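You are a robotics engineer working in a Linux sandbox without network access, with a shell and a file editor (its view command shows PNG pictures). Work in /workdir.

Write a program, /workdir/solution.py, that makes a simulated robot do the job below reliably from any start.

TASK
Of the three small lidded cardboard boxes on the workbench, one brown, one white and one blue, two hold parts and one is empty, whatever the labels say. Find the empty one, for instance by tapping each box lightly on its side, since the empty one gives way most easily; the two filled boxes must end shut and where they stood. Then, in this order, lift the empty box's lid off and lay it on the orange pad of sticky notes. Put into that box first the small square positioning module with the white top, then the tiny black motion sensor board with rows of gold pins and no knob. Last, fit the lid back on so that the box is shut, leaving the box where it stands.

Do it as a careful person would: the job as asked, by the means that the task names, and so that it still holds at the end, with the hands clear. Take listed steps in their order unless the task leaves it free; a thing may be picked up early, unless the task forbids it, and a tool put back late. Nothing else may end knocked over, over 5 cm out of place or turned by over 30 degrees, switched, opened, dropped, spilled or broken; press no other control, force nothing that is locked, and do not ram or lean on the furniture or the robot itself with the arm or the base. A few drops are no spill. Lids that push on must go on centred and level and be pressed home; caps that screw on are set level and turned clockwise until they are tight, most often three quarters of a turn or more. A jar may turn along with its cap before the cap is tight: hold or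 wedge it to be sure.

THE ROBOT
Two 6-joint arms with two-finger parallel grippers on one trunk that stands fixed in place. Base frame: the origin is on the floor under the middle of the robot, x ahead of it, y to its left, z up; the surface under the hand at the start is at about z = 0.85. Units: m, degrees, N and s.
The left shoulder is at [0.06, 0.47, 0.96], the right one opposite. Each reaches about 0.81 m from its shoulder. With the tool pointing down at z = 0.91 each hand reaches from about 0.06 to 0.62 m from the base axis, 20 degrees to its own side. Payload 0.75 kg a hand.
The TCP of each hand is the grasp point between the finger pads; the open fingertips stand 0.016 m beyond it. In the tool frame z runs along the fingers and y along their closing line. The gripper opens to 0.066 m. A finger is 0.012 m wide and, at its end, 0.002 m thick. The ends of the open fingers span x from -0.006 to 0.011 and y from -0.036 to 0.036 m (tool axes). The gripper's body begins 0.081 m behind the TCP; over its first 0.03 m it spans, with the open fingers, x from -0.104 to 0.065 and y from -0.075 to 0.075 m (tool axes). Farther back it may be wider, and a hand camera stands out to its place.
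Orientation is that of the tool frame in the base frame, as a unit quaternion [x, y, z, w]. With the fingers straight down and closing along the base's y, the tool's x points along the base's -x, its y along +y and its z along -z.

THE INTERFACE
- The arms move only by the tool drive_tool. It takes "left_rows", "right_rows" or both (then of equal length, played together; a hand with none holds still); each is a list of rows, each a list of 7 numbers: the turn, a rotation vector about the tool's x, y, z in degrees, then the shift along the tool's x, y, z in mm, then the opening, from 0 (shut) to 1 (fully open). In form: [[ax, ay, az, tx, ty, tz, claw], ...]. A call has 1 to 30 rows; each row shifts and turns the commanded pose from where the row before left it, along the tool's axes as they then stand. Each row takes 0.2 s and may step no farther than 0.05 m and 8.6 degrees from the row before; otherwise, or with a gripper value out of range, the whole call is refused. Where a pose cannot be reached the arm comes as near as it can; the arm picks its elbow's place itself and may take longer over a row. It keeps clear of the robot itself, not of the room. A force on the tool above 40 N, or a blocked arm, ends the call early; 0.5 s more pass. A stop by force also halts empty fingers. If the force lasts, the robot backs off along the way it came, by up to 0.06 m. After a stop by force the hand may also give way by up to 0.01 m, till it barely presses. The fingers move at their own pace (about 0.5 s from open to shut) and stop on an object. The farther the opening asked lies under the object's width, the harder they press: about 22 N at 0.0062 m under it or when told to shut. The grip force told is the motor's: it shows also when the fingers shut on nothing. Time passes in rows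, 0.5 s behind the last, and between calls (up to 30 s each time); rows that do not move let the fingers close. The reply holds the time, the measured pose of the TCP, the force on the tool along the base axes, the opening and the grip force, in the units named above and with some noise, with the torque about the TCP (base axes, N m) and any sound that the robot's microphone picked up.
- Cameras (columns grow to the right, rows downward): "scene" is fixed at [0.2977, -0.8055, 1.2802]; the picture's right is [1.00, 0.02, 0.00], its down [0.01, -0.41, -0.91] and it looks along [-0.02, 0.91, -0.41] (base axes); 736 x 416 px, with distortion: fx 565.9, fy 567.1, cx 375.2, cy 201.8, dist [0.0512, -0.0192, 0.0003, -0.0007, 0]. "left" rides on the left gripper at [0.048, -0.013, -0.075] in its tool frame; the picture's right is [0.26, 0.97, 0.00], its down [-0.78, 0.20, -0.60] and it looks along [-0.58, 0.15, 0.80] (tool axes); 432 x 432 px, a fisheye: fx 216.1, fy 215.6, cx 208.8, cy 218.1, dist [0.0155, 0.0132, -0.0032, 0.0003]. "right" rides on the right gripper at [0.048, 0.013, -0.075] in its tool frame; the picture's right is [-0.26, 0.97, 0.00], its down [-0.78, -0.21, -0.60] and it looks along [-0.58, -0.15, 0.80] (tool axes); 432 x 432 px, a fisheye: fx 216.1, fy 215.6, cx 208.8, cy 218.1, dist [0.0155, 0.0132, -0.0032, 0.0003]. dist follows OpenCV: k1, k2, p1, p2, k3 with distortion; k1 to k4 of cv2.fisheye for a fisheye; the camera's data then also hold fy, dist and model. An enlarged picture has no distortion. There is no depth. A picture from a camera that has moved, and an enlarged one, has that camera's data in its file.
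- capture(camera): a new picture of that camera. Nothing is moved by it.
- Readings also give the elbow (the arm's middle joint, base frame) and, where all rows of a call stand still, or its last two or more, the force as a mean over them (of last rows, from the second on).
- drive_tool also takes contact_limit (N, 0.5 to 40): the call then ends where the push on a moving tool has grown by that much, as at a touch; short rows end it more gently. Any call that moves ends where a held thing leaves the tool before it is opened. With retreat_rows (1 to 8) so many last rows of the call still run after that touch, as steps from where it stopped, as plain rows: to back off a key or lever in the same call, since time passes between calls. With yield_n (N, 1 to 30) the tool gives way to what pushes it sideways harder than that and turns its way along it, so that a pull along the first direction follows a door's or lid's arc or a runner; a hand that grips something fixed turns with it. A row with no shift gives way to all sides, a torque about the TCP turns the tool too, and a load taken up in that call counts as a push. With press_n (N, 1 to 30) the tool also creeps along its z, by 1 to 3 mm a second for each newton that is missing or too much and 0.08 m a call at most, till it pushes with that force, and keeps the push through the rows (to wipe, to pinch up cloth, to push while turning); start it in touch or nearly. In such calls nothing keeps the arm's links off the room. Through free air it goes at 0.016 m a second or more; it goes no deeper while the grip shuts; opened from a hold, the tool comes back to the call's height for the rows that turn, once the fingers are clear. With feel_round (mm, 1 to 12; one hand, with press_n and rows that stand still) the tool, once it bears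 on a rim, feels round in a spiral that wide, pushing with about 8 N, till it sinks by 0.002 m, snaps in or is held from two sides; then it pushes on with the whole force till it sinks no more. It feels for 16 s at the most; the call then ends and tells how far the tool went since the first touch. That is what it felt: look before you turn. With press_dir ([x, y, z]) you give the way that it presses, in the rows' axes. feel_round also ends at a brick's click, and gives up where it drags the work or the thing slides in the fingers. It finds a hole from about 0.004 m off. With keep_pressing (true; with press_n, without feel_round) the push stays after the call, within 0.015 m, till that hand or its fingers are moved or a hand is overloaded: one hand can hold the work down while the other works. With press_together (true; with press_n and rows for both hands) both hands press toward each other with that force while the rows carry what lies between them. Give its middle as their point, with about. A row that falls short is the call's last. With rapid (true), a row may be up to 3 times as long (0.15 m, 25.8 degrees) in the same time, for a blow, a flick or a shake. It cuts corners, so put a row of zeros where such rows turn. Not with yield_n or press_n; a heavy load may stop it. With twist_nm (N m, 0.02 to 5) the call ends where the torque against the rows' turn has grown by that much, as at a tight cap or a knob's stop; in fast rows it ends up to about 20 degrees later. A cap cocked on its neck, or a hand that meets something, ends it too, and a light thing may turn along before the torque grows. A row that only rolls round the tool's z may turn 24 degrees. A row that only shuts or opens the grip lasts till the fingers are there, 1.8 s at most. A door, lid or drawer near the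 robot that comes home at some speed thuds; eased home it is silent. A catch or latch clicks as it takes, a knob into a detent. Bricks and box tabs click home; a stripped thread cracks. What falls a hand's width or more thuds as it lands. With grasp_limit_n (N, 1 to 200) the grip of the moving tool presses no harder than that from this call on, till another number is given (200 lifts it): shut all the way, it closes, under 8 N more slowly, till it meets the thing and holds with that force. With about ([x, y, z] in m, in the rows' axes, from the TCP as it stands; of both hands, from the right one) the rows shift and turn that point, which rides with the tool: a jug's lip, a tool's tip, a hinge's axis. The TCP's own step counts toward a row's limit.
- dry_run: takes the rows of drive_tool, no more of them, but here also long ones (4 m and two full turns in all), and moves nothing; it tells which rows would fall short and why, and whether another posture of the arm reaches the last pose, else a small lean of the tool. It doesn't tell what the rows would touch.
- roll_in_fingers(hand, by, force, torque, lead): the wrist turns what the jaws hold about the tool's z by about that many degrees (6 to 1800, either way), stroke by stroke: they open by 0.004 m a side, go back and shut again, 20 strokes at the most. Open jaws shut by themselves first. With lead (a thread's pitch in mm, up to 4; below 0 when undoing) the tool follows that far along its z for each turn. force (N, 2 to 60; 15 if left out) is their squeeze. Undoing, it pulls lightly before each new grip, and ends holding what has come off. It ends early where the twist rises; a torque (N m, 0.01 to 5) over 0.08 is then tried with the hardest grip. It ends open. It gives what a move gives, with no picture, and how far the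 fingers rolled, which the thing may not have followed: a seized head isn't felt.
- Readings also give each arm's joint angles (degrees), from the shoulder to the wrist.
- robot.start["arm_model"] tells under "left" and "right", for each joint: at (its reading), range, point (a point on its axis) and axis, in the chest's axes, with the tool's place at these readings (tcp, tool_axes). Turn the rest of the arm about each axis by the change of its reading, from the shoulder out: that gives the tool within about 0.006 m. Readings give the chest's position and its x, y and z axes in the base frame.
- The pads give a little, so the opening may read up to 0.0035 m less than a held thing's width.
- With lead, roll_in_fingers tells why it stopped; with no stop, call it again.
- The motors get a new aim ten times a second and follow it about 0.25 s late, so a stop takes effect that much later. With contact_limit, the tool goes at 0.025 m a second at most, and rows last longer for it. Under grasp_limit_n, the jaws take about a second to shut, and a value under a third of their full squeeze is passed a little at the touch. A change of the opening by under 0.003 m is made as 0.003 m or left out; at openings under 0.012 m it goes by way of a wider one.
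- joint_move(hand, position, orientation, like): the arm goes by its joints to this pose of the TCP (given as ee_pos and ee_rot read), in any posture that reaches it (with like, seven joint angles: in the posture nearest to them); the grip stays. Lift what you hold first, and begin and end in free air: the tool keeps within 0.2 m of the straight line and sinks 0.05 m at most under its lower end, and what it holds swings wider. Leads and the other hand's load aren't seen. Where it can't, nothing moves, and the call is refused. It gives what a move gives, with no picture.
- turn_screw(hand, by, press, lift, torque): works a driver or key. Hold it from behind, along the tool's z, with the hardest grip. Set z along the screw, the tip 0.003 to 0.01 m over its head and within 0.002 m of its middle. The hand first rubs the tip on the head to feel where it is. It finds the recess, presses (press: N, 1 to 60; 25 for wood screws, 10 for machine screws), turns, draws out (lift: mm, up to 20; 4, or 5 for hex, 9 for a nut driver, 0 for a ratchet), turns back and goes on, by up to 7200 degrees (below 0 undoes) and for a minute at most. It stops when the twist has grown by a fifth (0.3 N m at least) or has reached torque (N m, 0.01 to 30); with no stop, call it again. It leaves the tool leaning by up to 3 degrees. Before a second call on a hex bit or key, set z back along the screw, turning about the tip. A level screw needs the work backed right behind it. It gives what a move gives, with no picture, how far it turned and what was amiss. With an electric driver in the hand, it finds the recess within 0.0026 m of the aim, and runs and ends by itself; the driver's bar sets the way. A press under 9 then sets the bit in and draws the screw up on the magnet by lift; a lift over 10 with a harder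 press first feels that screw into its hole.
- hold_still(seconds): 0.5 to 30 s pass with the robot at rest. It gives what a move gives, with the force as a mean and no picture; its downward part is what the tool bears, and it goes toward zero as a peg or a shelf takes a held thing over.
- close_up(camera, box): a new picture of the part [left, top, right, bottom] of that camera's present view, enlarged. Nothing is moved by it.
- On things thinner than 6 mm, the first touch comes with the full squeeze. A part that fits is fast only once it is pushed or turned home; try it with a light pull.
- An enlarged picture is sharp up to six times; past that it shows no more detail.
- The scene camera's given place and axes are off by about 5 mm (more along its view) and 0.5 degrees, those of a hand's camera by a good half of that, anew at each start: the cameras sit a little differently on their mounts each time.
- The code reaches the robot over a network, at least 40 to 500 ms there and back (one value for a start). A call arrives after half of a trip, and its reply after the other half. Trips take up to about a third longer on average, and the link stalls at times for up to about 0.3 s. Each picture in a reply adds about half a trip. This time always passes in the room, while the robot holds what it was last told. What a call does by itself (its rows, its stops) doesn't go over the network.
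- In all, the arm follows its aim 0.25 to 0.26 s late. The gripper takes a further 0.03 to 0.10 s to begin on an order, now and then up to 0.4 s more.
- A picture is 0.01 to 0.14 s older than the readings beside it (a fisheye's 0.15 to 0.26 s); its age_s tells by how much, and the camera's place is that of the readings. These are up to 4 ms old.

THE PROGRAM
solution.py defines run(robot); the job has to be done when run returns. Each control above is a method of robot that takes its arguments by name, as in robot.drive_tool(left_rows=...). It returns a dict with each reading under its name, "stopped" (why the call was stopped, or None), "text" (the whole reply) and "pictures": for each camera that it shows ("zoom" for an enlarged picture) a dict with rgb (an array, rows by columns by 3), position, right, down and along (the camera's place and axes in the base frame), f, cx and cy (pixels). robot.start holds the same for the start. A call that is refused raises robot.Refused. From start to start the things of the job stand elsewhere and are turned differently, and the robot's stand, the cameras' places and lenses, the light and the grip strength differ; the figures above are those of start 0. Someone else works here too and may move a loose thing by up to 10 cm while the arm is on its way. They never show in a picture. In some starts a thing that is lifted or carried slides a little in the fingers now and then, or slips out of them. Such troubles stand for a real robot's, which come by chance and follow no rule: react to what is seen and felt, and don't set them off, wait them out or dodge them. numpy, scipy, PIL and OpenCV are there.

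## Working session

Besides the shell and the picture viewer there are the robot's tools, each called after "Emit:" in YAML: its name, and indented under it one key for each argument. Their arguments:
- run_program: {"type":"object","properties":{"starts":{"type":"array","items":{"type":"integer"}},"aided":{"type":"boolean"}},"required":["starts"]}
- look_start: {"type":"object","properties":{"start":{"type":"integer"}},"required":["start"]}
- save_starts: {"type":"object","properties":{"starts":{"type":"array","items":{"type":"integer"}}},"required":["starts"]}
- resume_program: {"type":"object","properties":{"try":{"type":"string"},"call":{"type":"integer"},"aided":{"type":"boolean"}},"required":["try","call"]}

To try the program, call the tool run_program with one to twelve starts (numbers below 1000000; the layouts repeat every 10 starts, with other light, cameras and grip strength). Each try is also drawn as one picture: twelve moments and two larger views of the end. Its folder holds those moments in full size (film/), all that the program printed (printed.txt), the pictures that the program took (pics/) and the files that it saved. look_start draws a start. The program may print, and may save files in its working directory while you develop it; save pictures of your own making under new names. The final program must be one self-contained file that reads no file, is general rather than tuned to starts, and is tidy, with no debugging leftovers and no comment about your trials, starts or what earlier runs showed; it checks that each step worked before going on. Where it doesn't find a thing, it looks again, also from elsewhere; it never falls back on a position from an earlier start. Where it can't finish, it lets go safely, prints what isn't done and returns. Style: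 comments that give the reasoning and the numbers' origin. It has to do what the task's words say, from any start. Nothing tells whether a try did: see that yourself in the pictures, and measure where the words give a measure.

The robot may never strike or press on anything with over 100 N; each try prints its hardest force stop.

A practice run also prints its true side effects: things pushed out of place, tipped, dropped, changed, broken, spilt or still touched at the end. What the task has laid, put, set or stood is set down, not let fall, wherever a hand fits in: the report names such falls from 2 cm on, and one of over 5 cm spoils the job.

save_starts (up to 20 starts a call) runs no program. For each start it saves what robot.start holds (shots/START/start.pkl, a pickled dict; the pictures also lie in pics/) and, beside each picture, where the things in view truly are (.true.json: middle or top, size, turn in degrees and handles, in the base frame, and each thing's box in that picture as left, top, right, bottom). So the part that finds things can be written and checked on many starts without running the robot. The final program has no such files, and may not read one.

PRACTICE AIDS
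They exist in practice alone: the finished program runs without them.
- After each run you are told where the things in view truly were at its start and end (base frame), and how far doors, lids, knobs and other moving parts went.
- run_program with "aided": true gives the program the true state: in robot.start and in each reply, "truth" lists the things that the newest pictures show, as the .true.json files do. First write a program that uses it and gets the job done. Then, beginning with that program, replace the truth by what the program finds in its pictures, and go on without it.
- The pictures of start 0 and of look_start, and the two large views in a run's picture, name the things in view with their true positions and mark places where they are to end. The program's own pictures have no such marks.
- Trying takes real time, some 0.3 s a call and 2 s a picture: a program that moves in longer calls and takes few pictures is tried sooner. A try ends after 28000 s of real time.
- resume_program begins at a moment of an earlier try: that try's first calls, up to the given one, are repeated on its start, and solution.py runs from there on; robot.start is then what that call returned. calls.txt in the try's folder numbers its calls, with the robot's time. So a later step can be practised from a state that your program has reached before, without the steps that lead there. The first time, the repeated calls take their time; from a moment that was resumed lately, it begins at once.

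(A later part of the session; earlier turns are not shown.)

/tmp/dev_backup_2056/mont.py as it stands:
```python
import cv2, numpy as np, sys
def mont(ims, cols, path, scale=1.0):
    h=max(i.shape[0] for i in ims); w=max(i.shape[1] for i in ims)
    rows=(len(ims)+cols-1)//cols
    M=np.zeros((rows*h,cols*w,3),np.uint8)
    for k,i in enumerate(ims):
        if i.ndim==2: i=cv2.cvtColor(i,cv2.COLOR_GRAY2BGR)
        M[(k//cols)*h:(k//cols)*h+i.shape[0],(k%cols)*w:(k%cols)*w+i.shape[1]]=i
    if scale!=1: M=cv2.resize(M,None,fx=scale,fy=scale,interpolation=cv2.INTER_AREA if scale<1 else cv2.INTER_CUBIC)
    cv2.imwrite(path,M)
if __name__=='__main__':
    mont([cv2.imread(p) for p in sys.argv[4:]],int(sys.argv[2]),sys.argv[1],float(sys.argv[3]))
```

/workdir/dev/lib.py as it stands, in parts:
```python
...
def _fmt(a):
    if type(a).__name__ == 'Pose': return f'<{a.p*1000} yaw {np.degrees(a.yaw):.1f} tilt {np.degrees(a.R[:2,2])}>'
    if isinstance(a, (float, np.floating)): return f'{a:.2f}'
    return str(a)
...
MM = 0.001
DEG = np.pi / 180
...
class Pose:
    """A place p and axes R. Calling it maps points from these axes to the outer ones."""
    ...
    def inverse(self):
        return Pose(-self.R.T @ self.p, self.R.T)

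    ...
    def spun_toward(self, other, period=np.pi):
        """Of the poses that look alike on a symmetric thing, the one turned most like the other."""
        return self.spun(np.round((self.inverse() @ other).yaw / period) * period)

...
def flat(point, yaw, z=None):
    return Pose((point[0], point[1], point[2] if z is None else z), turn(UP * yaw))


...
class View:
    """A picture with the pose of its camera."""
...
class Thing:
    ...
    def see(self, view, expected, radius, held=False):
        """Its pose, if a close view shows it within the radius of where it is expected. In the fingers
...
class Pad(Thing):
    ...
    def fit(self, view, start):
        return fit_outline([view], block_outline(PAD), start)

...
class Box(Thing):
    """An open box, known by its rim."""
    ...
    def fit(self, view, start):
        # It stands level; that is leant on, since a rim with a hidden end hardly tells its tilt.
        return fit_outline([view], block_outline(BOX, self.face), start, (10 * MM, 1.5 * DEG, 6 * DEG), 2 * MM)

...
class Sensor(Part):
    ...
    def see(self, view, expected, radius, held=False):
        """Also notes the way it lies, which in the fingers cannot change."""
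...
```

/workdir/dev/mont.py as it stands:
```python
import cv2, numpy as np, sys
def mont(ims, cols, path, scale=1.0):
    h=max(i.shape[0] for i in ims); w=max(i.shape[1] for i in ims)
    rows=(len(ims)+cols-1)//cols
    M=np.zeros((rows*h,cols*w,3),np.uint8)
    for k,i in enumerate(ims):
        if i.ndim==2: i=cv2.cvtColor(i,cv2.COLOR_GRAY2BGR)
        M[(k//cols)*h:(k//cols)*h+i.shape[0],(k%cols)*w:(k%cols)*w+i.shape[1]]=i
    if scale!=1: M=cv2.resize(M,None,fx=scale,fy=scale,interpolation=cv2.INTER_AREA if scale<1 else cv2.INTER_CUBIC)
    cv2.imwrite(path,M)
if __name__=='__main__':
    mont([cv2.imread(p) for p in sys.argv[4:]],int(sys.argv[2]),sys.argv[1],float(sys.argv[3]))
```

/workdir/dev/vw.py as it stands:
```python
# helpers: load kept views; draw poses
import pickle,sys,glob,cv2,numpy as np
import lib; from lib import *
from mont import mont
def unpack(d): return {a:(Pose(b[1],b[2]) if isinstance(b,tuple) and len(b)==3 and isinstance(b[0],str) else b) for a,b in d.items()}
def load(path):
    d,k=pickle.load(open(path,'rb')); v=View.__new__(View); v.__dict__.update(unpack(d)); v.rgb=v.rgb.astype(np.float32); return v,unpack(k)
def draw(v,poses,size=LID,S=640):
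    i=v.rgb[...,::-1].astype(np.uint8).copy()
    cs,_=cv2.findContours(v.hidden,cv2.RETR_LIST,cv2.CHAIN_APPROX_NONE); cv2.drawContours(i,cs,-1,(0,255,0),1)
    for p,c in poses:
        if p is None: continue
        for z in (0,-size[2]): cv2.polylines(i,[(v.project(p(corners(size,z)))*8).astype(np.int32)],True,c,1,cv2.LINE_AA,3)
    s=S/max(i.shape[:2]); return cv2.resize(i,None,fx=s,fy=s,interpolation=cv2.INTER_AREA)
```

Emit:
run_program:
  starts: [262,263,264,265,266,267,268,269,270,271]

```text
start 262: the program ran to its end; ended at 573 s after 325 calls; force stops 0; side effects: none; picture: runs/075_start262/film.png
truly, at the start (base frame, m): 
truly, at the end (base frame, m): box lid middle [0.378, -0.038, 0.869], turned -90.0 degrees; sticky notes middle [0.312, -0.309, 0.855], turned 141.0 degrees; parts box middle [0.379, -0.037, 0.861], turned -90.0 degrees; probe lead middle [0.542, 0.524, 0.857]; brass tip cleaner middle [0.56, -0.51, 0.863], turned -90.0 degrees; solder wire middle [0.538, -0.602, 0.876]; iron cord middle [0.552, -0.582, 0.857]; solder spool middle [0.57, -0.605, 0.888], turned to -0.0 degrees (shut 0.0, open 360.0); soldering iron middle [0.629, -0.425, 0.891], turned 0.0 degrees; box lid middle [0.28, 0.121, 0.869], turned -90.0 degrees; parts box middle [0.28, 0.121, 0.861], turned -90.0 degrees; solder reel stand middle [0.57, -0.605, 0.874], turned -90.0 degrees; probe lead middle [0.61, 0.495, 0.86]; red lead middle [0.503, 0.145, 0.865]; header board middle [0.63, -0.295, 0.858], turned -90.0 degrees; iron rest middle [0.657, -0.425, 0.876], turned -90.0 degrees
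truly, parts that move: solder spool turns from 0 (shut) to 360 (open) degrees: -0 at the start, -0 to -0 on the way, -0 at the end; encoder knob turns from 0 (shut) to 360 (open) degrees: 0 at the start, 0 to 0 on the way, 0 at the end; servo tester switch turns from -12 (shut) to 12 (open) degrees: -12 at the start, -12 to -12 on the way, -12 at the end; servo tester dial turns from -90 (shut) to 90 (open) degrees: 0 at the start, 0 to 0 on the way, 0 at the end
The white box is empty.
Done: both parts are in the white box, and all three boxes are shut.

start 263: the program ran to its end; ended at 549 s after 323 calls; force stops 0; side effects: none; picture: runs/075_start263/film.png
truly, at the start (base frame, m): box lid middle [0.38, 0.044, 0.869], turned -90.0 degrees; sticky notes middle [0.256, -0.132, 0.855], turned -22.0 degrees; positioning module middle [0.328, 0.102, 0.853], turned 42.0 degrees; parts box middle [0.38, 0.044, 0.861], turned -90.0 degrees; motion sensor board middle [0.392, -0.116, 0.856], turned -65.0 degrees; box lid middle [0.28, 0.204, 0.869], turned -90.0 degrees; parts box middle [0.28, 0.204, 0.861], turned -90.0 degrees; box lid middle [0.25, 0.044, 0.869], turned -90.0 degrees; parts box middle [0.25, 0.044, 0.861], turned -90.0 degrees; red lead middle [0.503, 0.095, 0.865]; black lead middle [0.499, -0.083, 0.864]; encoder knob middle [0.509, -0.031, 0.875], turned to 0.0 degrees (shut 0.0, open 360.0); rotary encoder middle [0.513, -0.031, 0.859], turned -87.0 degrees; display module middle [0.513, 0.016, 0.854], turned -88.0 degrees; protective film middle [0.513, 0.012, 0.86], turned -88.0 degrees; charger board middle [0.516, -0.01, 0.854], turned -89.0 degrees
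truly, at the end (base frame, m): box lid middle [0.379, 0.044, 0.869], turned -90.0 degrees; sticky notes middle [0.256, -0.132, 0.855], turned -22.0 degrees; positioning module middle [0.38, 0.055, 0.855], turned 0.0 degrees; parts box middle [0.379, 0.045, 0.861], turned -90.0 degrees; motion sensor board middle [0.383, 0.028, 0.858], turned 4.0 degrees; box lid middle [0.28, 0.204, 0.869], turned -90.0 degrees; parts box middle [0.28, 0.204, 0.861], turned -90.0 degrees; probe lead middle [0.542, 0.474, 0.857]; brass tip cleaner middle [0.56, -0.56, 0.863], turned -90.0 degrees; solder wire middle [0.538, -0.652, 0.876]; soldering iron middle [0.629, -0.475, 0.891], turned 0.0 degrees; iron cord middle [0.551, -0.632, 0.857]; solder spool middle [0.57, -0.655, 0.888], turned to -0.0 degrees (shut 0.0, open 360.0); solder reel stand middle [0.57, -0.655, 0.874], turned -90.0 degrees; test probe middle [0.615, 0.315, 0.857], turned -90.0 degrees; header board middle [0.63, -0.345, 0.858], turned -90.0 degrees
truly, parts that move: encoder knob turns from 0 (shut) to 360 (open) degrees: 0 at the start, 0 to 0 on the way, 0 at the end; meter dial turns from -60 (shut) to 60 (open) degrees: -60 at the start, -60 to -60 on the way, -60 at the end; plus contact spring slides from 0 (shut) to 2 (open) mm: -0 at the start, -0 to -0 on the way, -0 at the end; servo tester switch turns from -12 (shut) to 12 (open) degrees: -12 at the start, -12 to -12 on the way, -12 at the end; servo tester dial turns from -90 (shut) to 90 (open) degrees: 0 at the start, 0 to 0 on the way, 0 at the end; solder spool turns from 0 (shut) to 360 (open) degrees: -0 at the start, -0 to -0 on the way, -0 at the end
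The white box is empty.
Done: both parts are in the white box, and all three boxes are shut.

start 264: the program ran to its end; ended at 2659 s after 1033 calls; force stops 0; side effects: none; picture: runs/075_start264/film.png
truly, at the start (base frame, m): 
truly, at the end (base frame, m): box lid middle [0.257, 0.043, 0.865], turned -160.0 degrees; sticky notes middle [0.315, -0.007, 0.855], turned -66.0 degrees; positioning module middle [0.406, 0.225, 0.853], turned 170.0 degrees; parts box middle [0.38, 0.111, 0.861], turned -90.0 degrees; motion sensor board middle [0.399, -0.03, 0.856], turned -120.0 degrees; box lid middle [0.28, 0.271, 0.869], turned -90.0 degrees; parts box middle [0.28, 0.271, 0.861], turned -90.0 degrees; probe lead middle [0.542, 0.424, 0.857]; brass tip cleaner middle [0.56, -0.61, 0.863], turned -90.0 degrees; soldering iron middle [0.629, -0.525, 0.891], turned 0.0 degrees; box lid middle [0.25, 0.111, 0.869], turned -90.0 degrees; parts box middle [0.25, 0.111, 0.861], turned -90.0 degrees; solder wire middle [0.538, -0.702, 0.876]; header board middle [0.63, -0.395, 0.858], turned -90.0 degrees; iron cord middle [0.551, -0.682, 0.857]; solder spool middle [0.57, -0.705, 0.888], turned to -0.0 degrees (shut 0.0, open 360.0)
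truly, parts that move: encoder knob turns from 0 (shut) to 360 (open) degrees: 0 at the start, 0 to 0 on the way, 0 at the end; solder spool turns from 0 (shut) to 360 (open) degrees: -0 at the start, -0 to -0 on the way, -0 at the end; meter dial turns from -60 (shut) to 60 (open) degrees: -60 at the start, -60 to -60 on the way, -60 at the end; servo tester switch turns from -12 (shut) to 12 (open) degrees: -12 at the start, -12 to -12 on the way, -12 at the end; servo tester dial turns from -90 (shut) to 90 (open) degrees: 0 at the start, 0 to 0 on the way, 0 at the end
The white box is empty.
Trouble: the left arm was stopped: stopped in row 14 (left hand): the held thing left the tool; the commanded pose is now the measured one.
Trouble: there is no way to get at the white lid.
Trouble: there is no way to get at the white lid.
Trouble: there is no way to get at the white lid.
Trouble: there is no way to get at the white lid.
Trouble: there is no way to get at the white lid.
Trouble: there is no way to get at the white lid.
Trouble: there is no way to get at the white lid.
Trouble: there is no way to get at the white lid.
Trouble: there is no way to get at the white lid.
Trouble: there is no way to get at the white lid.
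Trouble: there is no way to get at the white lid.
Giving up (no success in 12 tries). Not done: find the empty box and lay its lid on the pad; put the positioning module in; put the motion sensor board in; fit the lid back on; see that the filled boxes are still shut.

start 265: the program ran to its end; ended at 472 s after 336 calls; force stops 0; side effects: none; picture: runs/075_start265/film.png
truly, at the start (base frame, m): 
truly, at the end (base frame, m): box lid middle [0.381, -0.057, 0.869], turned -89.0 degrees; sticky notes middle [0.239, -0.156, 0.855], turned -21.0 degrees; positioning module middle [0.382, -0.045, 0.855], turned 91.0 degrees; parts box middle [0.381, -0.056, 0.861], turned -89.0 degrees; probe lead middle [0.542, 0.524, 0.857]; brass tip cleaner middle [0.56, -0.51, 0.863], turned -90.0 degrees; solder wire middle [0.538, -0.602, 0.876]; iron cord middle [0.551, -0.582, 0.857]; solder spool middle [0.57, -0.605, 0.888], turned to -0.0 degrees (shut 0.0, open 360.0); soldering iron middle [0.629, -0.425, 0.891], turned 0.0 degrees; solder reel stand middle [0.57, -0.605, 0.874], turned -90.0 degrees; probe lead middle [0.61, 0.495, 0.86]; box lid middle [0.28, 0.105, 0.869], turned -90.0 degrees; test probe middle [0.615, 0.365, 0.857], turned -90.0 degrees; parts box middle [0.28, 0.105, 0.861], turned -90.0 degrees; red lead middle [0.503, 0.145, 0.865]
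truly, parts that move: encoder knob turns from 0 (shut) to 360 (open) degrees: 0 at the start, 0 to 0 on the way, 0 at the end; solder spool turns from 0 (shut) to 360 (open) degrees: -0 at the start, -0 to -0 on the way, -0 at the end; servo tester switch turns from -12 (shut) to 12 (open) degrees: -12 at the start, -12 to -12 on the way, -12 at the end; servo tester dial turns from -90 (shut) to 90 (open) degrees: 0 at the start, 0 to 0 on the way, 0 at the end
The white box is empty.
Done: both parts are in the white box, and all three boxes are shut.

start 266: the program ran to its end; ended at 418 s after 271 calls; force stops 0; side effects: none; picture: runs/075_start266/film.png
truly, at the start (base frame, m): box lid middle [0.38, 0.191, 0.869], turned -90.0 degrees; sticky notes middle [0.305, 0.008, 0.855], turned -172.0 degrees; positioning module middle [0.421, 0.283, 0.853], turned -79.0 degrees; parts box middle [0.38, 0.191, 0.861], turned -90.0 degrees; motion sensor board middle [0.407, 0.111, 0.856], turned 137.0 degrees; box lid middle [0.28, 0.351, 0.869], turned -90.0 degrees; brass tip cleaner middle [0.56, -0.56, 0.863], turned -90.0 degrees; soldering iron middle [0.629, -0.475, 0.891], turned 0.0 degrees; parts box middle [0.28, 0.351, 0.861], turned -90.0 degrees; solder wire middle [0.538, -0.652, 0.876]; iron cord middle [0.552, -0.632, 0.857]; solder spool middle [0.57, -0.655, 0.888], turned to -0.0 degrees (shut 0.0, open 360.0); solder reel stand middle [0.57, -0.655, 0.874], turned -90.0 degrees; header board middle [0.63, -0.345, 0.858], turned -90.0 degrees; iron rest middle [0.657, -0.475, 0.876], turned -90.0 degrees; box lid middle [0.25, 0.191, 0.869], turned -90.0 degrees
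truly, at the end (base frame, m): box lid middle [0.38, 0.191, 0.869], turned -90.0 degrees; sticky notes middle [0.305, 0.008, 0.855], turned -172.0 degrees; positioning module middle [0.38, 0.182, 0.855], turned -90.0 degrees; parts box middle [0.38, 0.191, 0.861], turned -90.0 degrees; motion sensor board middle [0.381, 0.207, 0.858], turned 180.0 degrees; box lid middle [0.28, 0.351, 0.869], turned -90.0 degrees; parts box middle [0.28, 0.351, 0.861], turned -90.0 degrees; box lid middle [0.25, 0.191, 0.869], turned -90.0 degrees; parts box middle [0.25, 0.191, 0.861], turned -90.0 degrees; probe lead middle [0.542, 0.474, 0.857]; brass tip cleaner middle [0.56, -0.56, 0.863], turned -90.0 degrees; solder wire middle [0.538, -0.652, 0.876]; soldering iron middle [0.629, -0.475, 0.891], turned 0.0 degrees; probe lead middle [0.61, 0.445, 0.86]; iron cord middle [0.552, -0.632, 0.857]; solder spool middle [0.57, -0.655, 0.888], turned to -0.0 degrees (shut 0.0, open 360.0)
truly, parts that move: solder spool turns from 0 (shut) to 360 (open) degrees: -0 at the start, -0 to -0 on the way, -0 at the end; encoder knob turns from 0 (shut) to 360 (open) degrees: 0 at the start, 0 to 0 on the way, 0 at the end
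The white box is empty.
Done: both parts are in the white box, and all three boxes are shut.

start 267: the program ran to its end; ended at 499 s after 318 calls; force stops 0; side effects: none; picture: runs/075_start267/film.png
truly, at the start (base frame, m): 
truly, at the end (base frame, m): box lid middle [0.381, 0.237, 0.869], turned -90.0 degrees; sticky notes middle [0.238, -0.037, 0.855], turned -9.0 degrees; positioning module middle [0.382, 0.228, 0.855], turned 90.0 degrees; parts box middle [0.381, 0.237, 0.861], turned -90.0 degrees; box lid middle [0.28, 0.397, 0.869], turned -90.0 degrees; parts box middle [0.28, 0.397, 0.861], turned -90.0 degrees; box lid middle [0.25, 0.237, 0.869], turned -90.0 degrees; parts box middle [0.25, 0.237, 0.861], turned -90.0 degrees; brass tip cleaner middle [0.56, -0.51, 0.863], turned -90.0 degrees; solder wire middle [0.538, -0.602, 0.876]; iron cord middle [0.551, -0.582, 0.857]; solder spool middle [0.57, -0.605, 0.888], turned to -0.0 degrees (shut 0.0, open 360.0); soldering iron middle [0.629, -0.425, 0.891], turned 0.0 degrees; solder reel stand middle [0.57, -0.605, 0.874], turned -90.0 degrees; test probe middle [0.615, 0.365, 0.857], turned -90.0 degrees; red lead middle [0.503, 0.145, 0.865]
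truly, parts that move: solder spool turns from 0 (shut) to 360 (open) degrees: -0 at the start, -0 to -0 on the way, -0 at the end; servo tester switch turns from -12 (shut) to 12 (open) degrees: -12 at the start, -12 to -12 on the way, -12 at the end; servo tester dial turns from -90 (shut) to 90 (open) degrees: 0 at the start, 0 to 0 on the way, 0 at the end; encoder knob turns from 0 (shut) to 360 (open) degrees: 0 at the start, 0 to 0 on the way, 0 at the end
The white box is empty.
Trouble: the positioning module is not where it was expected.
Done: both parts are in the white box, and all three boxes are shut.

start 268: the program ran to its end; ended at 496 s after 296 calls; force stops 0; side effects: none; picture: runs/075_start268/film.png
truly, at the start (base frame, m): box lid middle [0.38, 0.195, 0.869], turned -90.0 degrees; sticky notes middle [0.293, 0.091, 0.855], turned -40.0 degrees; positioning module middle [0.418, 0.274, 0.853], turned 63.0 degrees; parts box middle [0.38, 0.195, 0.861], turned -90.0 degrees; motion sensor board middle [0.433, 0.158, 0.856], turned -56.0 degrees; box lid middle [0.25, 0.195, 0.869], turned -90.0 degrees; box lid middle [0.28, 0.355, 0.869], turned -90.0 degrees; parts box middle [0.25, 0.195, 0.861], turned -90.0 degrees; probe lead middle [0.542, 0.474, 0.857]; encoder knob middle [0.509, -0.031, 0.875], turned to 0.0 degrees (shut 0.0, open 360.0); parts box middle [0.28, 0.355, 0.861], turned -90.0 degrees; black lead middle [0.499, -0.083, 0.864]; rotary encoder middle [0.513, -0.031, 0.859], turned -87.0 degrees; display module middle [0.513, 0.016, 0.854], turned -88.0 degrees; red lead middle [0.503, 0.095, 0.865]; charger board middle [0.516, -0.01, 0.854], turned -89.0 degrees
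truly, at the end (base frame, m): box lid middle [0.383, 0.196, 0.869], turned -90.0 degrees; sticky notes middle [0.293, 0.091, 0.855], turned -40.0 degrees; positioning module middle [0.38, 0.205, 0.855], turned 93.0 degrees; parts box middle [0.383, 0.195, 0.861], turned -90.0 degrees; motion sensor board middle [0.384, 0.178, 0.858], turned 1.0 degrees; box lid middle [0.28, 0.355, 0.869], turned -90.0 degrees; parts box middle [0.28, 0.355, 0.861], turned -90.0 degrees; box lid middle [0.25, 0.195, 0.869], turned -90.0 degrees; parts box middle [0.25, 0.195, 0.861], turned -90.0 degrees; probe lead middle [0.542, 0.474, 0.857]; brass tip cleaner middle [0.56, -0.56, 0.863], turned -90.0 degrees; solder wire middle [0.538, -0.652, 0.876]; soldering iron middle [0.629, -0.475, 0.891], turned 0.0 degrees; iron cord middle [0.552, -0.632, 0.857]; probe lead middle [0.61, 0.445, 0.86]; solder spool middle [0.57, -0.655, 0.888], turned to -0.0 degrees (shut 0.0, open 360.0)
truly, parts that move: encoder knob turns from 0 (shut) to 360 (open) degrees: 0 at the start, 0 to 0 on the way, 0 at the end; solder spool turns from 0 (shut) to 360 (open) degrees: -0 at the start, -0 to -0 on the way, -0 at the end; servo tester switch turns from -12 (shut) to 12 (open) degrees: -12 at the start, -12 to -12 on the way, -12 at the end; servo tester dial turns from -90 (shut) to 90 (open) degrees: 0 at the start, 0 to 0 on the way, 0 at the end
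The white box is empty.
Done: both parts are in the white box, and all three boxes are shut.

start 269: the program ran to its end; ended at 490 s after 302 calls; force stops 0; side effects: none; picture: runs/075_start269/film.png
truly, at the start (base frame, m): box lid middle [0.38, -0.19, 0.869], turned -90.0 degrees; sticky notes middle [0.239, -0.439, 0.855], turned -57.0 degrees; positioning module middle [0.434, -0.073, 0.853], turned 37.0 degrees; parts box middle [0.38, -0.19, 0.861], turned -90.0 degrees; motion sensor board middle [0.351, -0.277, 0.856], turned 148.0 degrees; probe lead middle [0.542, 0.424, 0.857]; probe lead middle [0.61, 0.395, 0.86]; soldering iron middle [0.629, -0.525, 0.891], turned 0.0 degrees; box lid middle [0.25, -0.19, 0.869], turned -90.0 degrees; meter dial middle [0.69, 0.45, 0.89], turned to -60.0 degrees (shut -60.0, open 60.0); brass tip cleaner middle [0.56, -0.61, 0.863], turned -90.0 degrees; parts box middle [0.25, -0.19, 0.861], turned -90.0 degrees; hot plate switch middle [0.641, 0.647, 0.877], turned to -12.0 degrees (shut -12.0, open 12.0); multimeter middle [0.696, 0.45, 0.873], turned -90.0 degrees; header board middle [0.63, -0.395, 0.858], turned -90.0 degrees; iron cord middle [0.552, -0.682, 0.857]
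truly, at the end (base frame, m): box lid middle [0.381, -0.189, 0.869], turned -89.0 degrees; sticky notes middle [0.239, -0.439, 0.855], turned -57.0 degrees; parts box middle [0.382, -0.189, 0.861], turned -89.0 degrees; box lid middle [0.25, -0.19, 0.869], turned -90.0 degrees; probe lead middle [0.542, 0.424, 0.857]; parts box middle [0.25, -0.19, 0.861], turned -90.0 degrees; brass tip cleaner middle [0.56, -0.61, 0.863], turned -90.0 degrees; soldering iron middle [0.629, -0.525, 0.891], turned 0.0 degrees; probe lead middle [0.61, 0.395, 0.86]; header board middle [0.63, -0.395, 0.858], turned -90.0 degrees; iron cord middle [0.552, -0.682, 0.857]; solder spool middle [0.57, -0.705, 0.888], turned to -0.0 degrees (shut 0.0, open 360.0); test probe middle [0.615, 0.265, 0.857], turned -90.0 degrees; solder reel stand middle [0.57, -0.705, 0.874], turned -90.0 degrees; iron rest middle [0.657, -0.525, 0.876], turned -90.0 degrees; black lead middle [0.499, -0.133, 0.864]
truly, parts that move: meter dial turns from -60 (shut) to 60 (open) degrees: -60 at the start, -60 to -60 on the way, -60 at the end; hot plate switch turns from -12 (shut) to 12 (open) degrees: -12 at the start, -12 to -12 on the way, -12 at the end; solder spool turns from 0 (shut) to 360 (open) degrees: -0 at the start, -0 to -0 on the way, -0 at the end; servo tester switch turns from -12 (shut) to 12 (open) degrees: -12 at the start, -12 to -12 on the way, -12 at the end; encoder knob turns from 0 (shut) to 360 (open) degrees: 0 at the start, 0 to 0 on the way, 0 at the end; servo tester dial turns from -90 (shut) to 90 (open) degrees: 0 at the start, 0 to 0 on the way, 0 at the end
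The white box is empty.
Done: both parts are in the white box, and all three boxes are shut.

start 270: the program ran to its end; ended at 652 s after 410 calls; force stops 0; side effects: none; picture: runs/075_start270/film.png
truly, at the start (base frame, m): 
truly, at the end (base frame, m): box lid middle [0.426, -0.02, 0.869], turned -89.0 degrees; sticky notes middle [0.384, -0.257, 0.855], turned 122.0 degrees; positioning module middle [0.43, -0.035, 0.855], turned 2.0 degrees; parts box middle [0.427, -0.02, 0.861], turned -89.0 degrees; motion sensor board middle [0.426, -0.001, 0.858], turned 95.0 degrees; box lid middle [0.33, 0.143, 0.869], turned -90.0 degrees; parts box middle [0.33, 0.143, 0.861], turned -90.0 degrees; solder wire middle [0.588, -0.602, 0.876]; brass tip cleaner middle [0.61, -0.51, 0.863], turned -90.0 degrees; iron cord middle [0.602, -0.582, 0.857]; solder spool middle [0.62, -0.605, 0.888], turned to -0.0 degrees (shut 0.0, open 360.0); soldering iron middle [0.679, -0.425, 0.891], turned 0.0 degrees; solder reel stand middle [0.62, -0.605, 0.874], turned -90.0 degrees
truly, parts that move: encoder knob turns from 0 (shut) to 360 (open) degrees: 0 at the start, 0 to 0 on the way, 0 at the end; solder spool turns from 0 (shut) to 360 (open) degrees: -0 at the start, -0 to -0 on the way, -0 at the end; servo tester switch turns from -12 (shut) to 12 (open) degrees: -12 at the start, -12 to -12 on the way, -12 at the end; servo tester dial turns from -90 (shut) to 90 (open) degrees: 0 at the start, 0 to 0 on the way, 0 at the end
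The white box is empty.
Trouble: the positioning module is not where it was expected.
Trouble: the white lid does not sit right on the white box.
Done: both parts are in the white box, and all three boxes are shut.

start 271: the program ran to its end; ended at 634 s after 360 calls; force stops 0; side effects: none; picture: runs/075_start271/film.png
truly, at the start (base frame, m): 
truly, at the end (base frame, m): box lid middle [0.379, 0.04, 0.869], turned -90.0 degrees; sticky notes middle [0.293, -0.118, 0.855], turned 144.0 degrees; positioning module middle [0.38, 0.03, 0.855], turned -179.0 degrees; parts box middle [0.379, 0.041, 0.861], turned -90.0 degrees; motion sensor board middle [0.38, 0.058, 0.858], turned 95.0 degrees; box lid middle [0.28, 0.199, 0.869], turned -90.0 degrees; parts box middle [0.28, 0.199, 0.861], turned -90.0 degrees; probe lead middle [0.542, 0.474, 0.857]; brass tip cleaner middle [0.56, -0.56, 0.863], turned -90.0 degrees; solder wire middle [0.538, -0.652, 0.876]; soldering iron middle [0.629, -0.475, 0.891], turned 0.0 degrees; iron cord middle [0.551, -0.632, 0.857]; probe lead middle [0.61, 0.445, 0.86]; solder spool middle [0.57, -0.655, 0.888], turned to -0.0 degrees (shut 0.0, open 360.0); solder reel stand middle [0.57, -0.655, 0.874], turned -90.0 degrees; test probe middle [0.615, 0.315, 0.857], turned -90.0 degrees
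truly, parts that move: solder spool turns from 0 (shut) to 360 (open) degrees: -0 at the start, -0 to -0 on the way, -0 at the end; encoder knob turns from 0 (shut) to 360 (open) degrees: 0 at the start, 0 to 0 on the way, 0 at the end; plus contact spring slides from 0 (shut) to 2 (open) mm: -0 at the start, -0 to -0 on the way, -0 at the end; servo tester switch turns from -12 (shut) to 12 (open) degrees: -12 at the start, -12 to -12 on the way, -12 at the end; servo tester dial turns from -90 (shut) to 90 (open) degrees: 0 at the start, 0 to 0 on the way, 0 at the end; meter dial turns from -60 (shut) to 60 (open) degrees: -60 at the start, -60 to -60 on the way, -60 at the end
The white box is empty.
Done: both parts are in the white box, and all three boxes are shut.
```

```bash
cd /workdir/dev; cmp final_075.py ../solution.py && echo same; ls ../runs/075_start264/film; head -c 9000 ../runs/075_start264/calls.txt | cut -c1-110 | grep -n -i -E "stop|left the" ; wc -l ../runs/075_start264/calls.txt; ls ../runs/075_start264/pics | grep zoom.png | head -60 | tr '\n' ' '
```

```text
same
00_0s.png
01_53s.png
02_135s.png
03_223s.png
04_352s.png
05_687s.png
06_851s.png
07_1168s.png
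08_1442s.png
09_1781s.png
10_2427s.png
11_2659s.png
1033 ../runs/075_start264/calls.txt
008_zoom.png 009_zoom.png 014_zoom.png 018_zoom.png 021_zoom.png 028_zoom.png 029_zoom.png 034_zoom.png 039_zoom.png 043_zoom.png 053_zoom.png 054_zoom.png 055_zoom.png 057_zoom.png 058_zoom.png 059_zoom.png 063_zoom.png 067_zoom.png 073_zoom.png 077_zoom.png 095_zoom.png 099_zoom.png 1000_zoom.png 1001_zoom.png 1002_zoom.png 100_zoom.png 1010_zoom.png 1023_zoom.png 1024_zoom.png 1025_zoom.png 1026_zoom.png 1027_zoom.png 1028_zoom.png 1029_zoom.png 1030_zoom.png 1031_zoom.png 1032_zoom.png 1033_zoom.png 1041_zoom.png 1042_zoom.png 1043_zoom.png 1044_zoom.png 1045_zoom.png 1046_zoom.png 1047_zoom.png 1055_zoom.png 1056_zoom.png 1057_zoom.png 1058_zoom.png 1060_zoom.png 1061_zoom.png 1076_zoom.png 1077_zoom.png 1078_zoom.png 1079_zoom.png 1088_zoom.png 1096_zoom.png 1097_zoom.png 1098_zoom.png 120_zoom.png 
```

View /workdir/runs/075_start264/film.png

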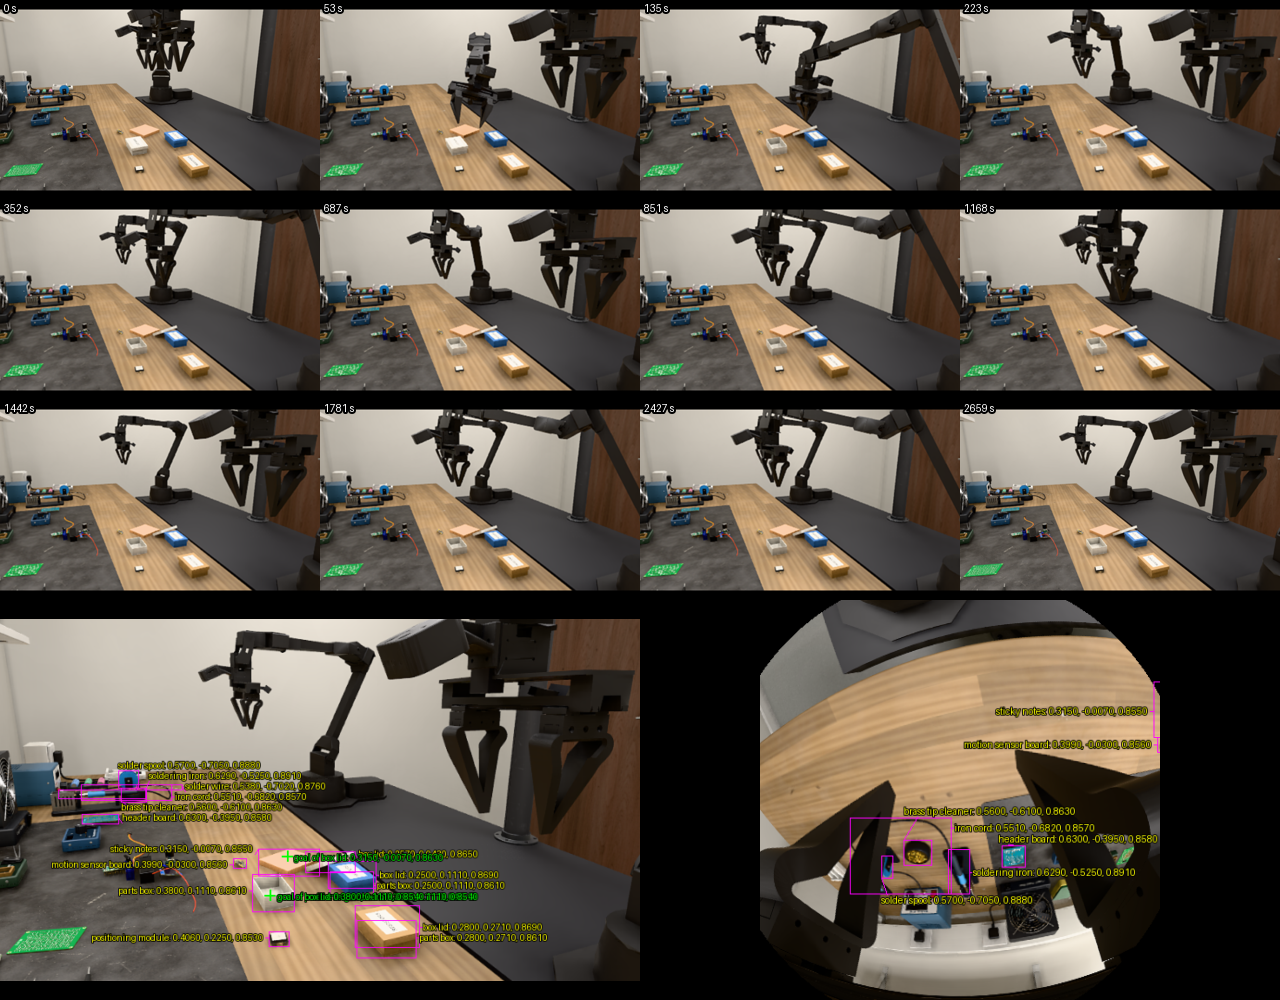

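```bash
cd /workdir/dev; sed -n 75,125p ../runs/075_start264/calls.txt | cut -c1-130; python3 - <<'E'
import glob,cv2
from mont import mont
num=lambda f:int(f.split('/')[-1].split('_')[0])
fs=sorted([f for f in glob.glob('/workdir/runs/075_start264/pics/*.png') if 118<=num(f)<=175],key=num)
ims=[]
for f in fs[:15]:
    i=cv2.imread(f); s=300/max(i.shape[:2]); i=cv2.resize(i,None,fx=s,fy=s,interpolation=cv2.INTER_AREA); cv2.putText(i,f.split('/')[-1],(3,14),0,.5,(0,0,255),1); ims.append(i)
mont(ims,5,'m1.png')
E
cat e_res234.py
```

```text
75 121.1 s drive_tool
76 122.0 s drive_tool
77 122.2 s close_up
78 125.8 s drive_tool
79 126.6 s drive_tool
80 126.8 s close_up
81 127.1 s close_up
82 132.2 s drive_tool
83 134.5 s drive_tool
84 135.4 s drive_tool
85 136.3 s joint_move
86 137.6 s drive_tool
87 138.5 s drive_tool
88 140.1 s drive_tool
89 141.0 s drive_tool
90 147.7 s drive_tool
91 149.6 s drive_tool
92 150.5 s drive_tool
93 151.3 s joint_move
94 155.8 s drive_tool
95 156.7 s drive_tool
96 157.6 s drive_tool
97 157.8 s capture
98 159.3 s close_up
99 164.1 s close_up
100 168.8 s close_up
101 173.3 s close_up
102 177.8 s close_up
103 182.4 s close_up
104 187.1 s close_up
105 191.8 s close_up
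106 196.1 s close_up
107 200.5 s close_up
108 209.0 s drive_tool
109 209.8 s drive_tool
110 210.7 s joint_move
111 211.6 s joint_move
112 215.9 s drive_tool
113 216.8 s drive_tool
114 216.9 s capture
115 218.5 s close_up
116 223.3 s close_up
117 228.2 s close_up
118 233.0 s close_up
119 237.6 s close_up
120 242.2 s close_up
121 250.9 s drive_tool
122 251.8 s drive_tool
123 252.7 s joint_move
124 253.6 s joint_move
125 257.1 s drive_tool

def run(robot):
    for side in ("left", "right"):
        robot.start.setdefault("pictures", {})[side] = robot.capture(camera=side)["pictures"][side]
    job = Job(robot)
    box = job.boxes[0]
    box.lid.rest, box.lid.upset, box.empty = None, True, True
    job.pad.place(flat([.315, -.007, .86], -66 * DEG))
    try:
        job.attempt(job.survey)
        job.attempt(job.find, box)
        for t in job.loose + [box]: log("PLACE", t.name, t.pose, t.seen_from and t.seen_from[0].side)
        job.attempt(job.open_if_empty, box)
        for other in job.boxes[1:]:
            job.attempt(job.keep_shut, other)
        print("Done")
    except (Trouble, robot.Refused) as trouble:
        print("Giving up", trouble)
    job.recover()
```

View /workdir/dev/m1.png

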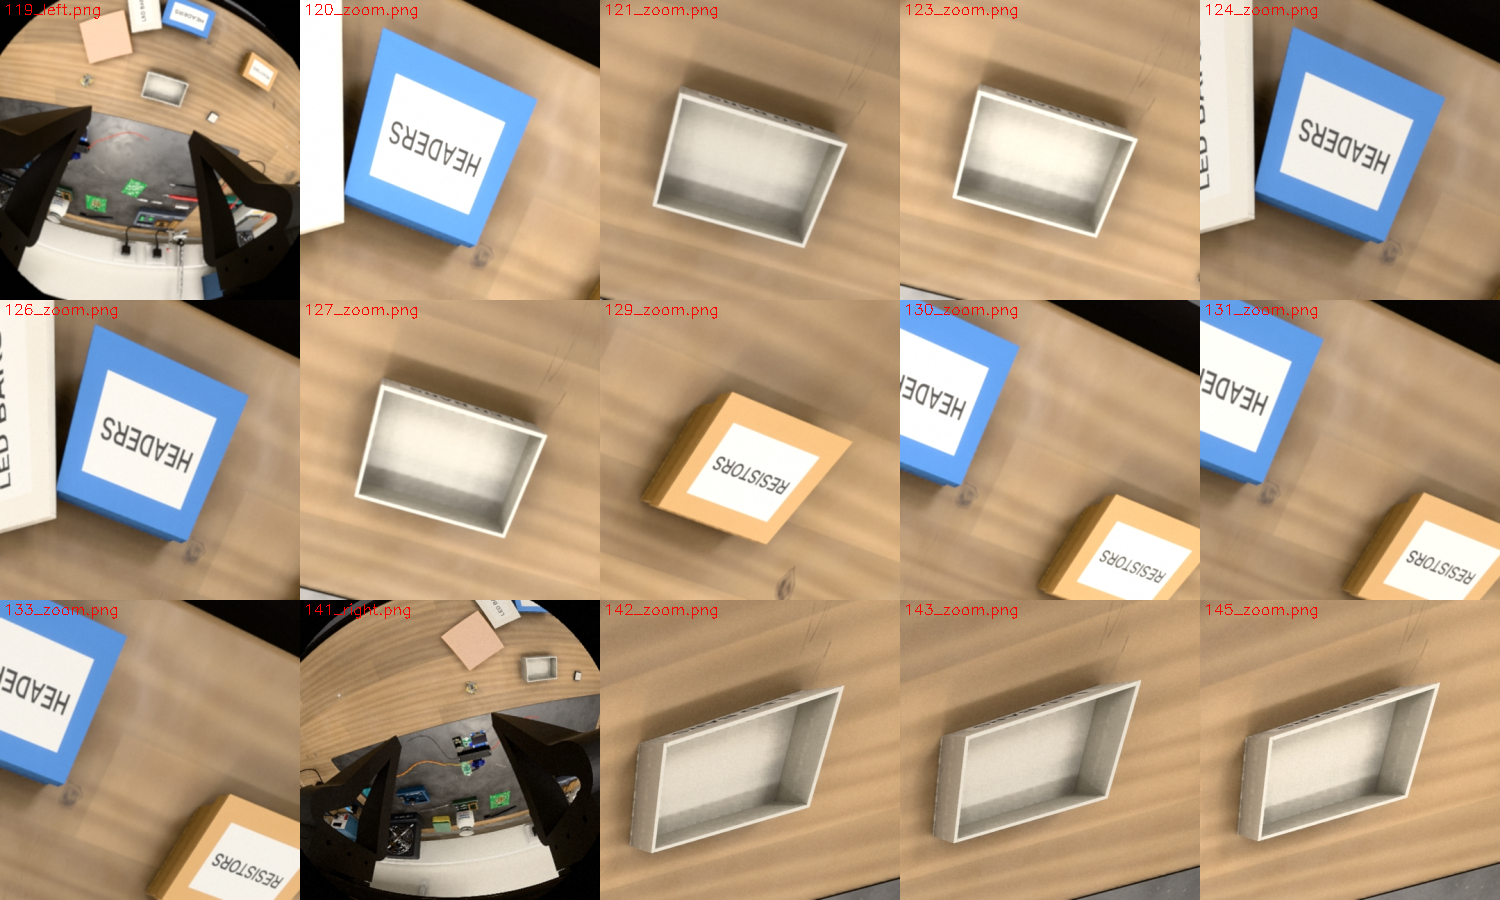

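```bash
cd /workdir/dev; python3 - <<'E'
import glob,cv2
from mont import mont
num=lambda f:int(f.split('/')[-1].split('_')[0])
fs=sorted([f for f in glob.glob('/workdir/runs/075_start264/pics/*.png') if 150<=num(f)<=330],key=num)
print(len(fs),[f.split('/')[-1][:-4] for f in fs])
keep=[f for k,f in enumerate(fs) if 'zoom' not in f or k+1==len(fs) or 'zoom' not in fs[k+1]]
ims=[]
for f in keep[:18]:
    i=cv2.imread(f); s=250/max(i.shape[:2]); i=cv2.resize(i,None,fx=s,fy=s,interpolation=cv2.INTER_AREA); cv2.putText(i,f.split('/')[-1],(3,14),0,.5,(0,0,255),1); ims.append(i)
mont(ims,6,'m1.png')
E
cat t16.py | head -60
```

```text
71 ['157_left', '158_zoom', '159_zoom', '161_zoom', '162_zoom', '163_zoom', '164_zoom', '166_zoom', '174_right', '181_left', '183_zoom', '184_zoom', '185_zoom', '193_right', '194_zoom', '202_left', '203_zoom', '204_zoom', '216_left', '217_zoom', '218_zoom', '219_zoom', '220_zoom', '222_zoom', '223_zoom', '224_zoom', '225_zoom', '226_zoom', '228_zoom', '235_right', '236_zoom', '238_zoom', '239_zoom', '240_zoom', '241_zoom', '242_zoom', '243_zoom', '251_left', '252_zoom', '253_zoom', '254_zoom', '256_zoom', '257_zoom', '258_zoom', '266_right', '273_left', '274_zoom', '275_zoom', '276_zoom', '277_zoom', '285_right', '286_zoom', '293_left', '294_zoom', '295_zoom', '307_left', '308_zoom', '309_zoom', '310_zoom', '311_zoom', '313_zoom', '314_zoom', '315_zoom', '316_zoom', '317_zoom', '318_zoom', '319_zoom', '320_zoom', '328_right', '329_zoom', '330_zoom']
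# offline: fallen lids around the white box -> grasp / push / no way
from lib import *; from lay import layout; import pickle,time,sys,collections
class R:
    def __init__(s,n): s.start=pickle.load(open(f'/workdir/shots/{n}/start.pkl','rb'))
PY={0:30,1:10,2:141,3:-22,4:-66,5:20,6:40,7:-9,8:60,9:-57}
def make(n):
    j=Job(R(n)); L=layout(n)
    for a in j.arms: a.ready=True
    for b in j.boxes: b.lid.place(flat(L[b.name.split()[0]],np.pi/2))
    j.pad.place(flat(L['pad'],PY[n%10]*DEG))
    for p,k in zip(j.parts,('module','sensor')): p.place(flat(L[k],n*1.1))
    return j
if __name__=='__main__':
  rng=np.random.default_rng(0); C=collections.Counter(); T=0
  for k in range(120):
    j=make(k%10); box=j.boxes[0]; t=box.lid if sys.argv[1]=='lid' else j.parts[k%2]; t.rest=None
    a=rng.uniform(0,7); yaw=np.pi/2+rng.normal()*(.3 if k%2 else 1.5)
    want=rng.uniform(-8 if t is box.lid else 0,15)*MM
    for d in np.arange(0.02,.15,.002):
        pose=flat(box.pose.p+d*np.array([np.cos(a),np.sin(a),0]),yaw,BENCH+t.size[2])
        if j.clearance(t,footprint(pose,t.size))>want: break
    if d>.1: continue
    t.pose=pose
    if sys.argv[1]=='lid' and k%4<2:
        for p in j.parts: p.lost=True
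    def pc(t):
        r=next(j.pushes(t),None)
        if not r: print('none',k%10,t.name,(box.pose.inverse()@pose).p[:2]*1000,round(yaw/DEG-90),round(want*1000)); raise Trouble('none')
        raise Trouble('push')
    j.push_clear=pc; t0=time.time()
    try: j.plan(t,[box]); C['grasp']+=1
    except Trouble as e: C[str(e)]+=1
    T=max(T,time.time()-t0)
  print(C,T)
```

View /workdir/dev/m1.png

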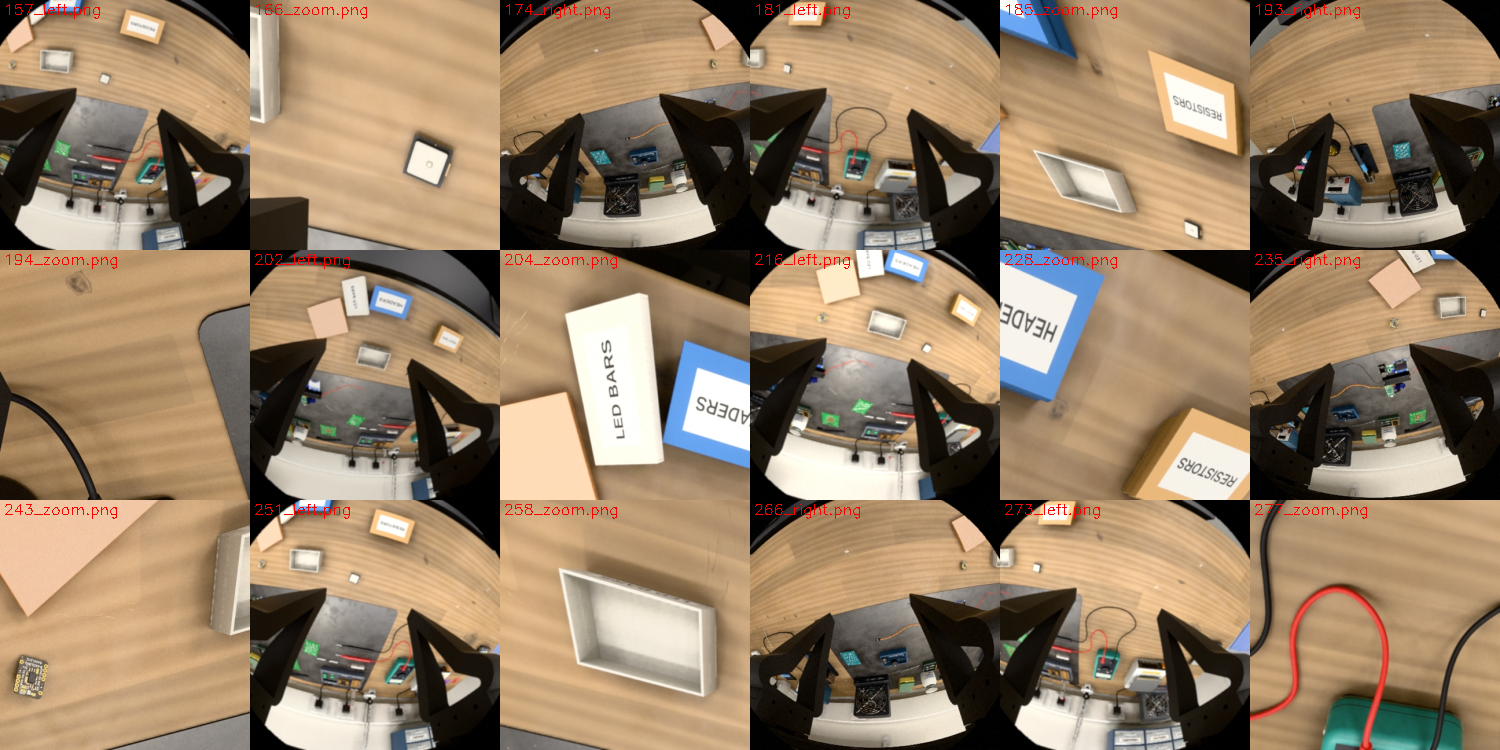

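```bash
cd /workdir/dev; cat t50.py | head -30; cat lay.py
```

```text
import json,glob,cv2,numpy as np
from vw import *
r='/workdir/runs/072_start255/pics/'
num=lambda f:int(f.split('/')[-1].split('_')[0])
def V(f):
    j=json.load(open(f[:-4]+'.json')); j['rgb']=cv2.imread(f)[...,::-1]
    return View(j,Pose(j['position'],np.array([j['right'],j['down'],j['along']]).T))
E=flat([.25,-.055,SHUT_TOP],90*DEG); ims=[]
for f in sorted(glob.glob(r+'*_zoom.png'),key=num):
    if 130<num(f)<550 or num(f)>552: continue
    v=V(f); uv=v.project(E.p)
    if not v.shows(uv): continue
    lid=Box('blue').lid; lid.rest=None; lid.lost=False
    p=lid.see(v,E,25*MM)
    if p: print(num(f),(v.pose.p/MM).round(),_fmt(p) if False else lib._fmt(p),round(lid.fit(v,p)[1],2),v.shows(v.project(p(corners(LID)))).sum()); ims.append(draw(v,[(p,(0,0,255))],S=300))
mont(ims,5,'m1.png')
for n in (585,588,589,596,630):
    v=V(r+f'{n}_zoom.png'); t=v.pose@MOUNT.inverse(); w=t(WRIST)-[.06,-.47,.96]
    print(n,(t.p/MM).round(),'roll',round((np.degrees(t.yaw-np.arctan2(w[1],w[0])))%360-180),'stretch',round(np.linalg.norm(w)/MM))
import numpy as np
BY=[-.017,.039,-.039,.044,.111,-.055,.191,.237,.195,-.19]
P=[(.384,-.257),(.293,-.118),(.312,-.309),(.256,-.132),(.315,-.007),(.239,-.156),(.305,.008),(.238,-.037),(.293,.091),(.239,-.439)]
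M=[(.415,.071),(.432,.132),(.434,-.06),(.328,.102),(.406,.225),(.329,.006),(.421,.283),(.447,.289),(.418,.274),(.434,-.073)]
S=[(.426,-.13),(.378,-.123),(.426,-.271),(.392,-.116),(.399,-.03),(.421,-.284),(.407,.111),(.431,.107),(.433,.158),(.351,-.277)]
def layout(s):
    k=s%10; x=.05*(k==0); y=BY[k]
    return {n:np.array(v) for n,v in dict(blue=(.25+x,y,.873),white=(.38+x,y,.873),brown=(.28+x,y+.16,.873),pad=(*P[k],.86),module=(*M[k],.856),sensor=(*S[k],.863)).items()}
```

```bash
cd /workdir/dev; cat > t51.py <<'E'
import json,glob,cv2,numpy as np
from vw import *
from t16 import make
r='/workdir/runs/075_start264/pics/'
def V(f):
    j=json.load(open(f[:-4]+'.json')); j['rgb']=cv2.imread(f)[...,::-1]
    return View(j,Pose(j['position'],np.array([j['right'],j['down'],j['along']]).T))
v=V(r+'204_zoom.png'); lid=Box('white').lid; lid.rest=None
p=lid.see(v,flat([.257,.043,.868],20*DEG),25*MM); print(lib._fmt(p), lid.fit(v,p)[1])
v=V(r+'203_zoom.png'); b=Box('blue').lid; q=b.see(v,flat([.25,.111,.873],90*DEG),25*MM); print(lib._fmt(q))
print(lib._fmt(flat([.25,.111,.873],90*DEG).spun_toward(q)@q.inverse()@p))
E
python3 t51.py
```

```text
<[247.6  32.3 882.1] yaw 22.6 tilt [ 11.8 -23.7]> 0.9945631188518845
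<[237.6 101.7 884.9] yaw 92.2 tilt [1.5 2.1]>
<[257.6  41.3 867.9] yaw 20.5 tilt [  9.5 -25.9]>
```

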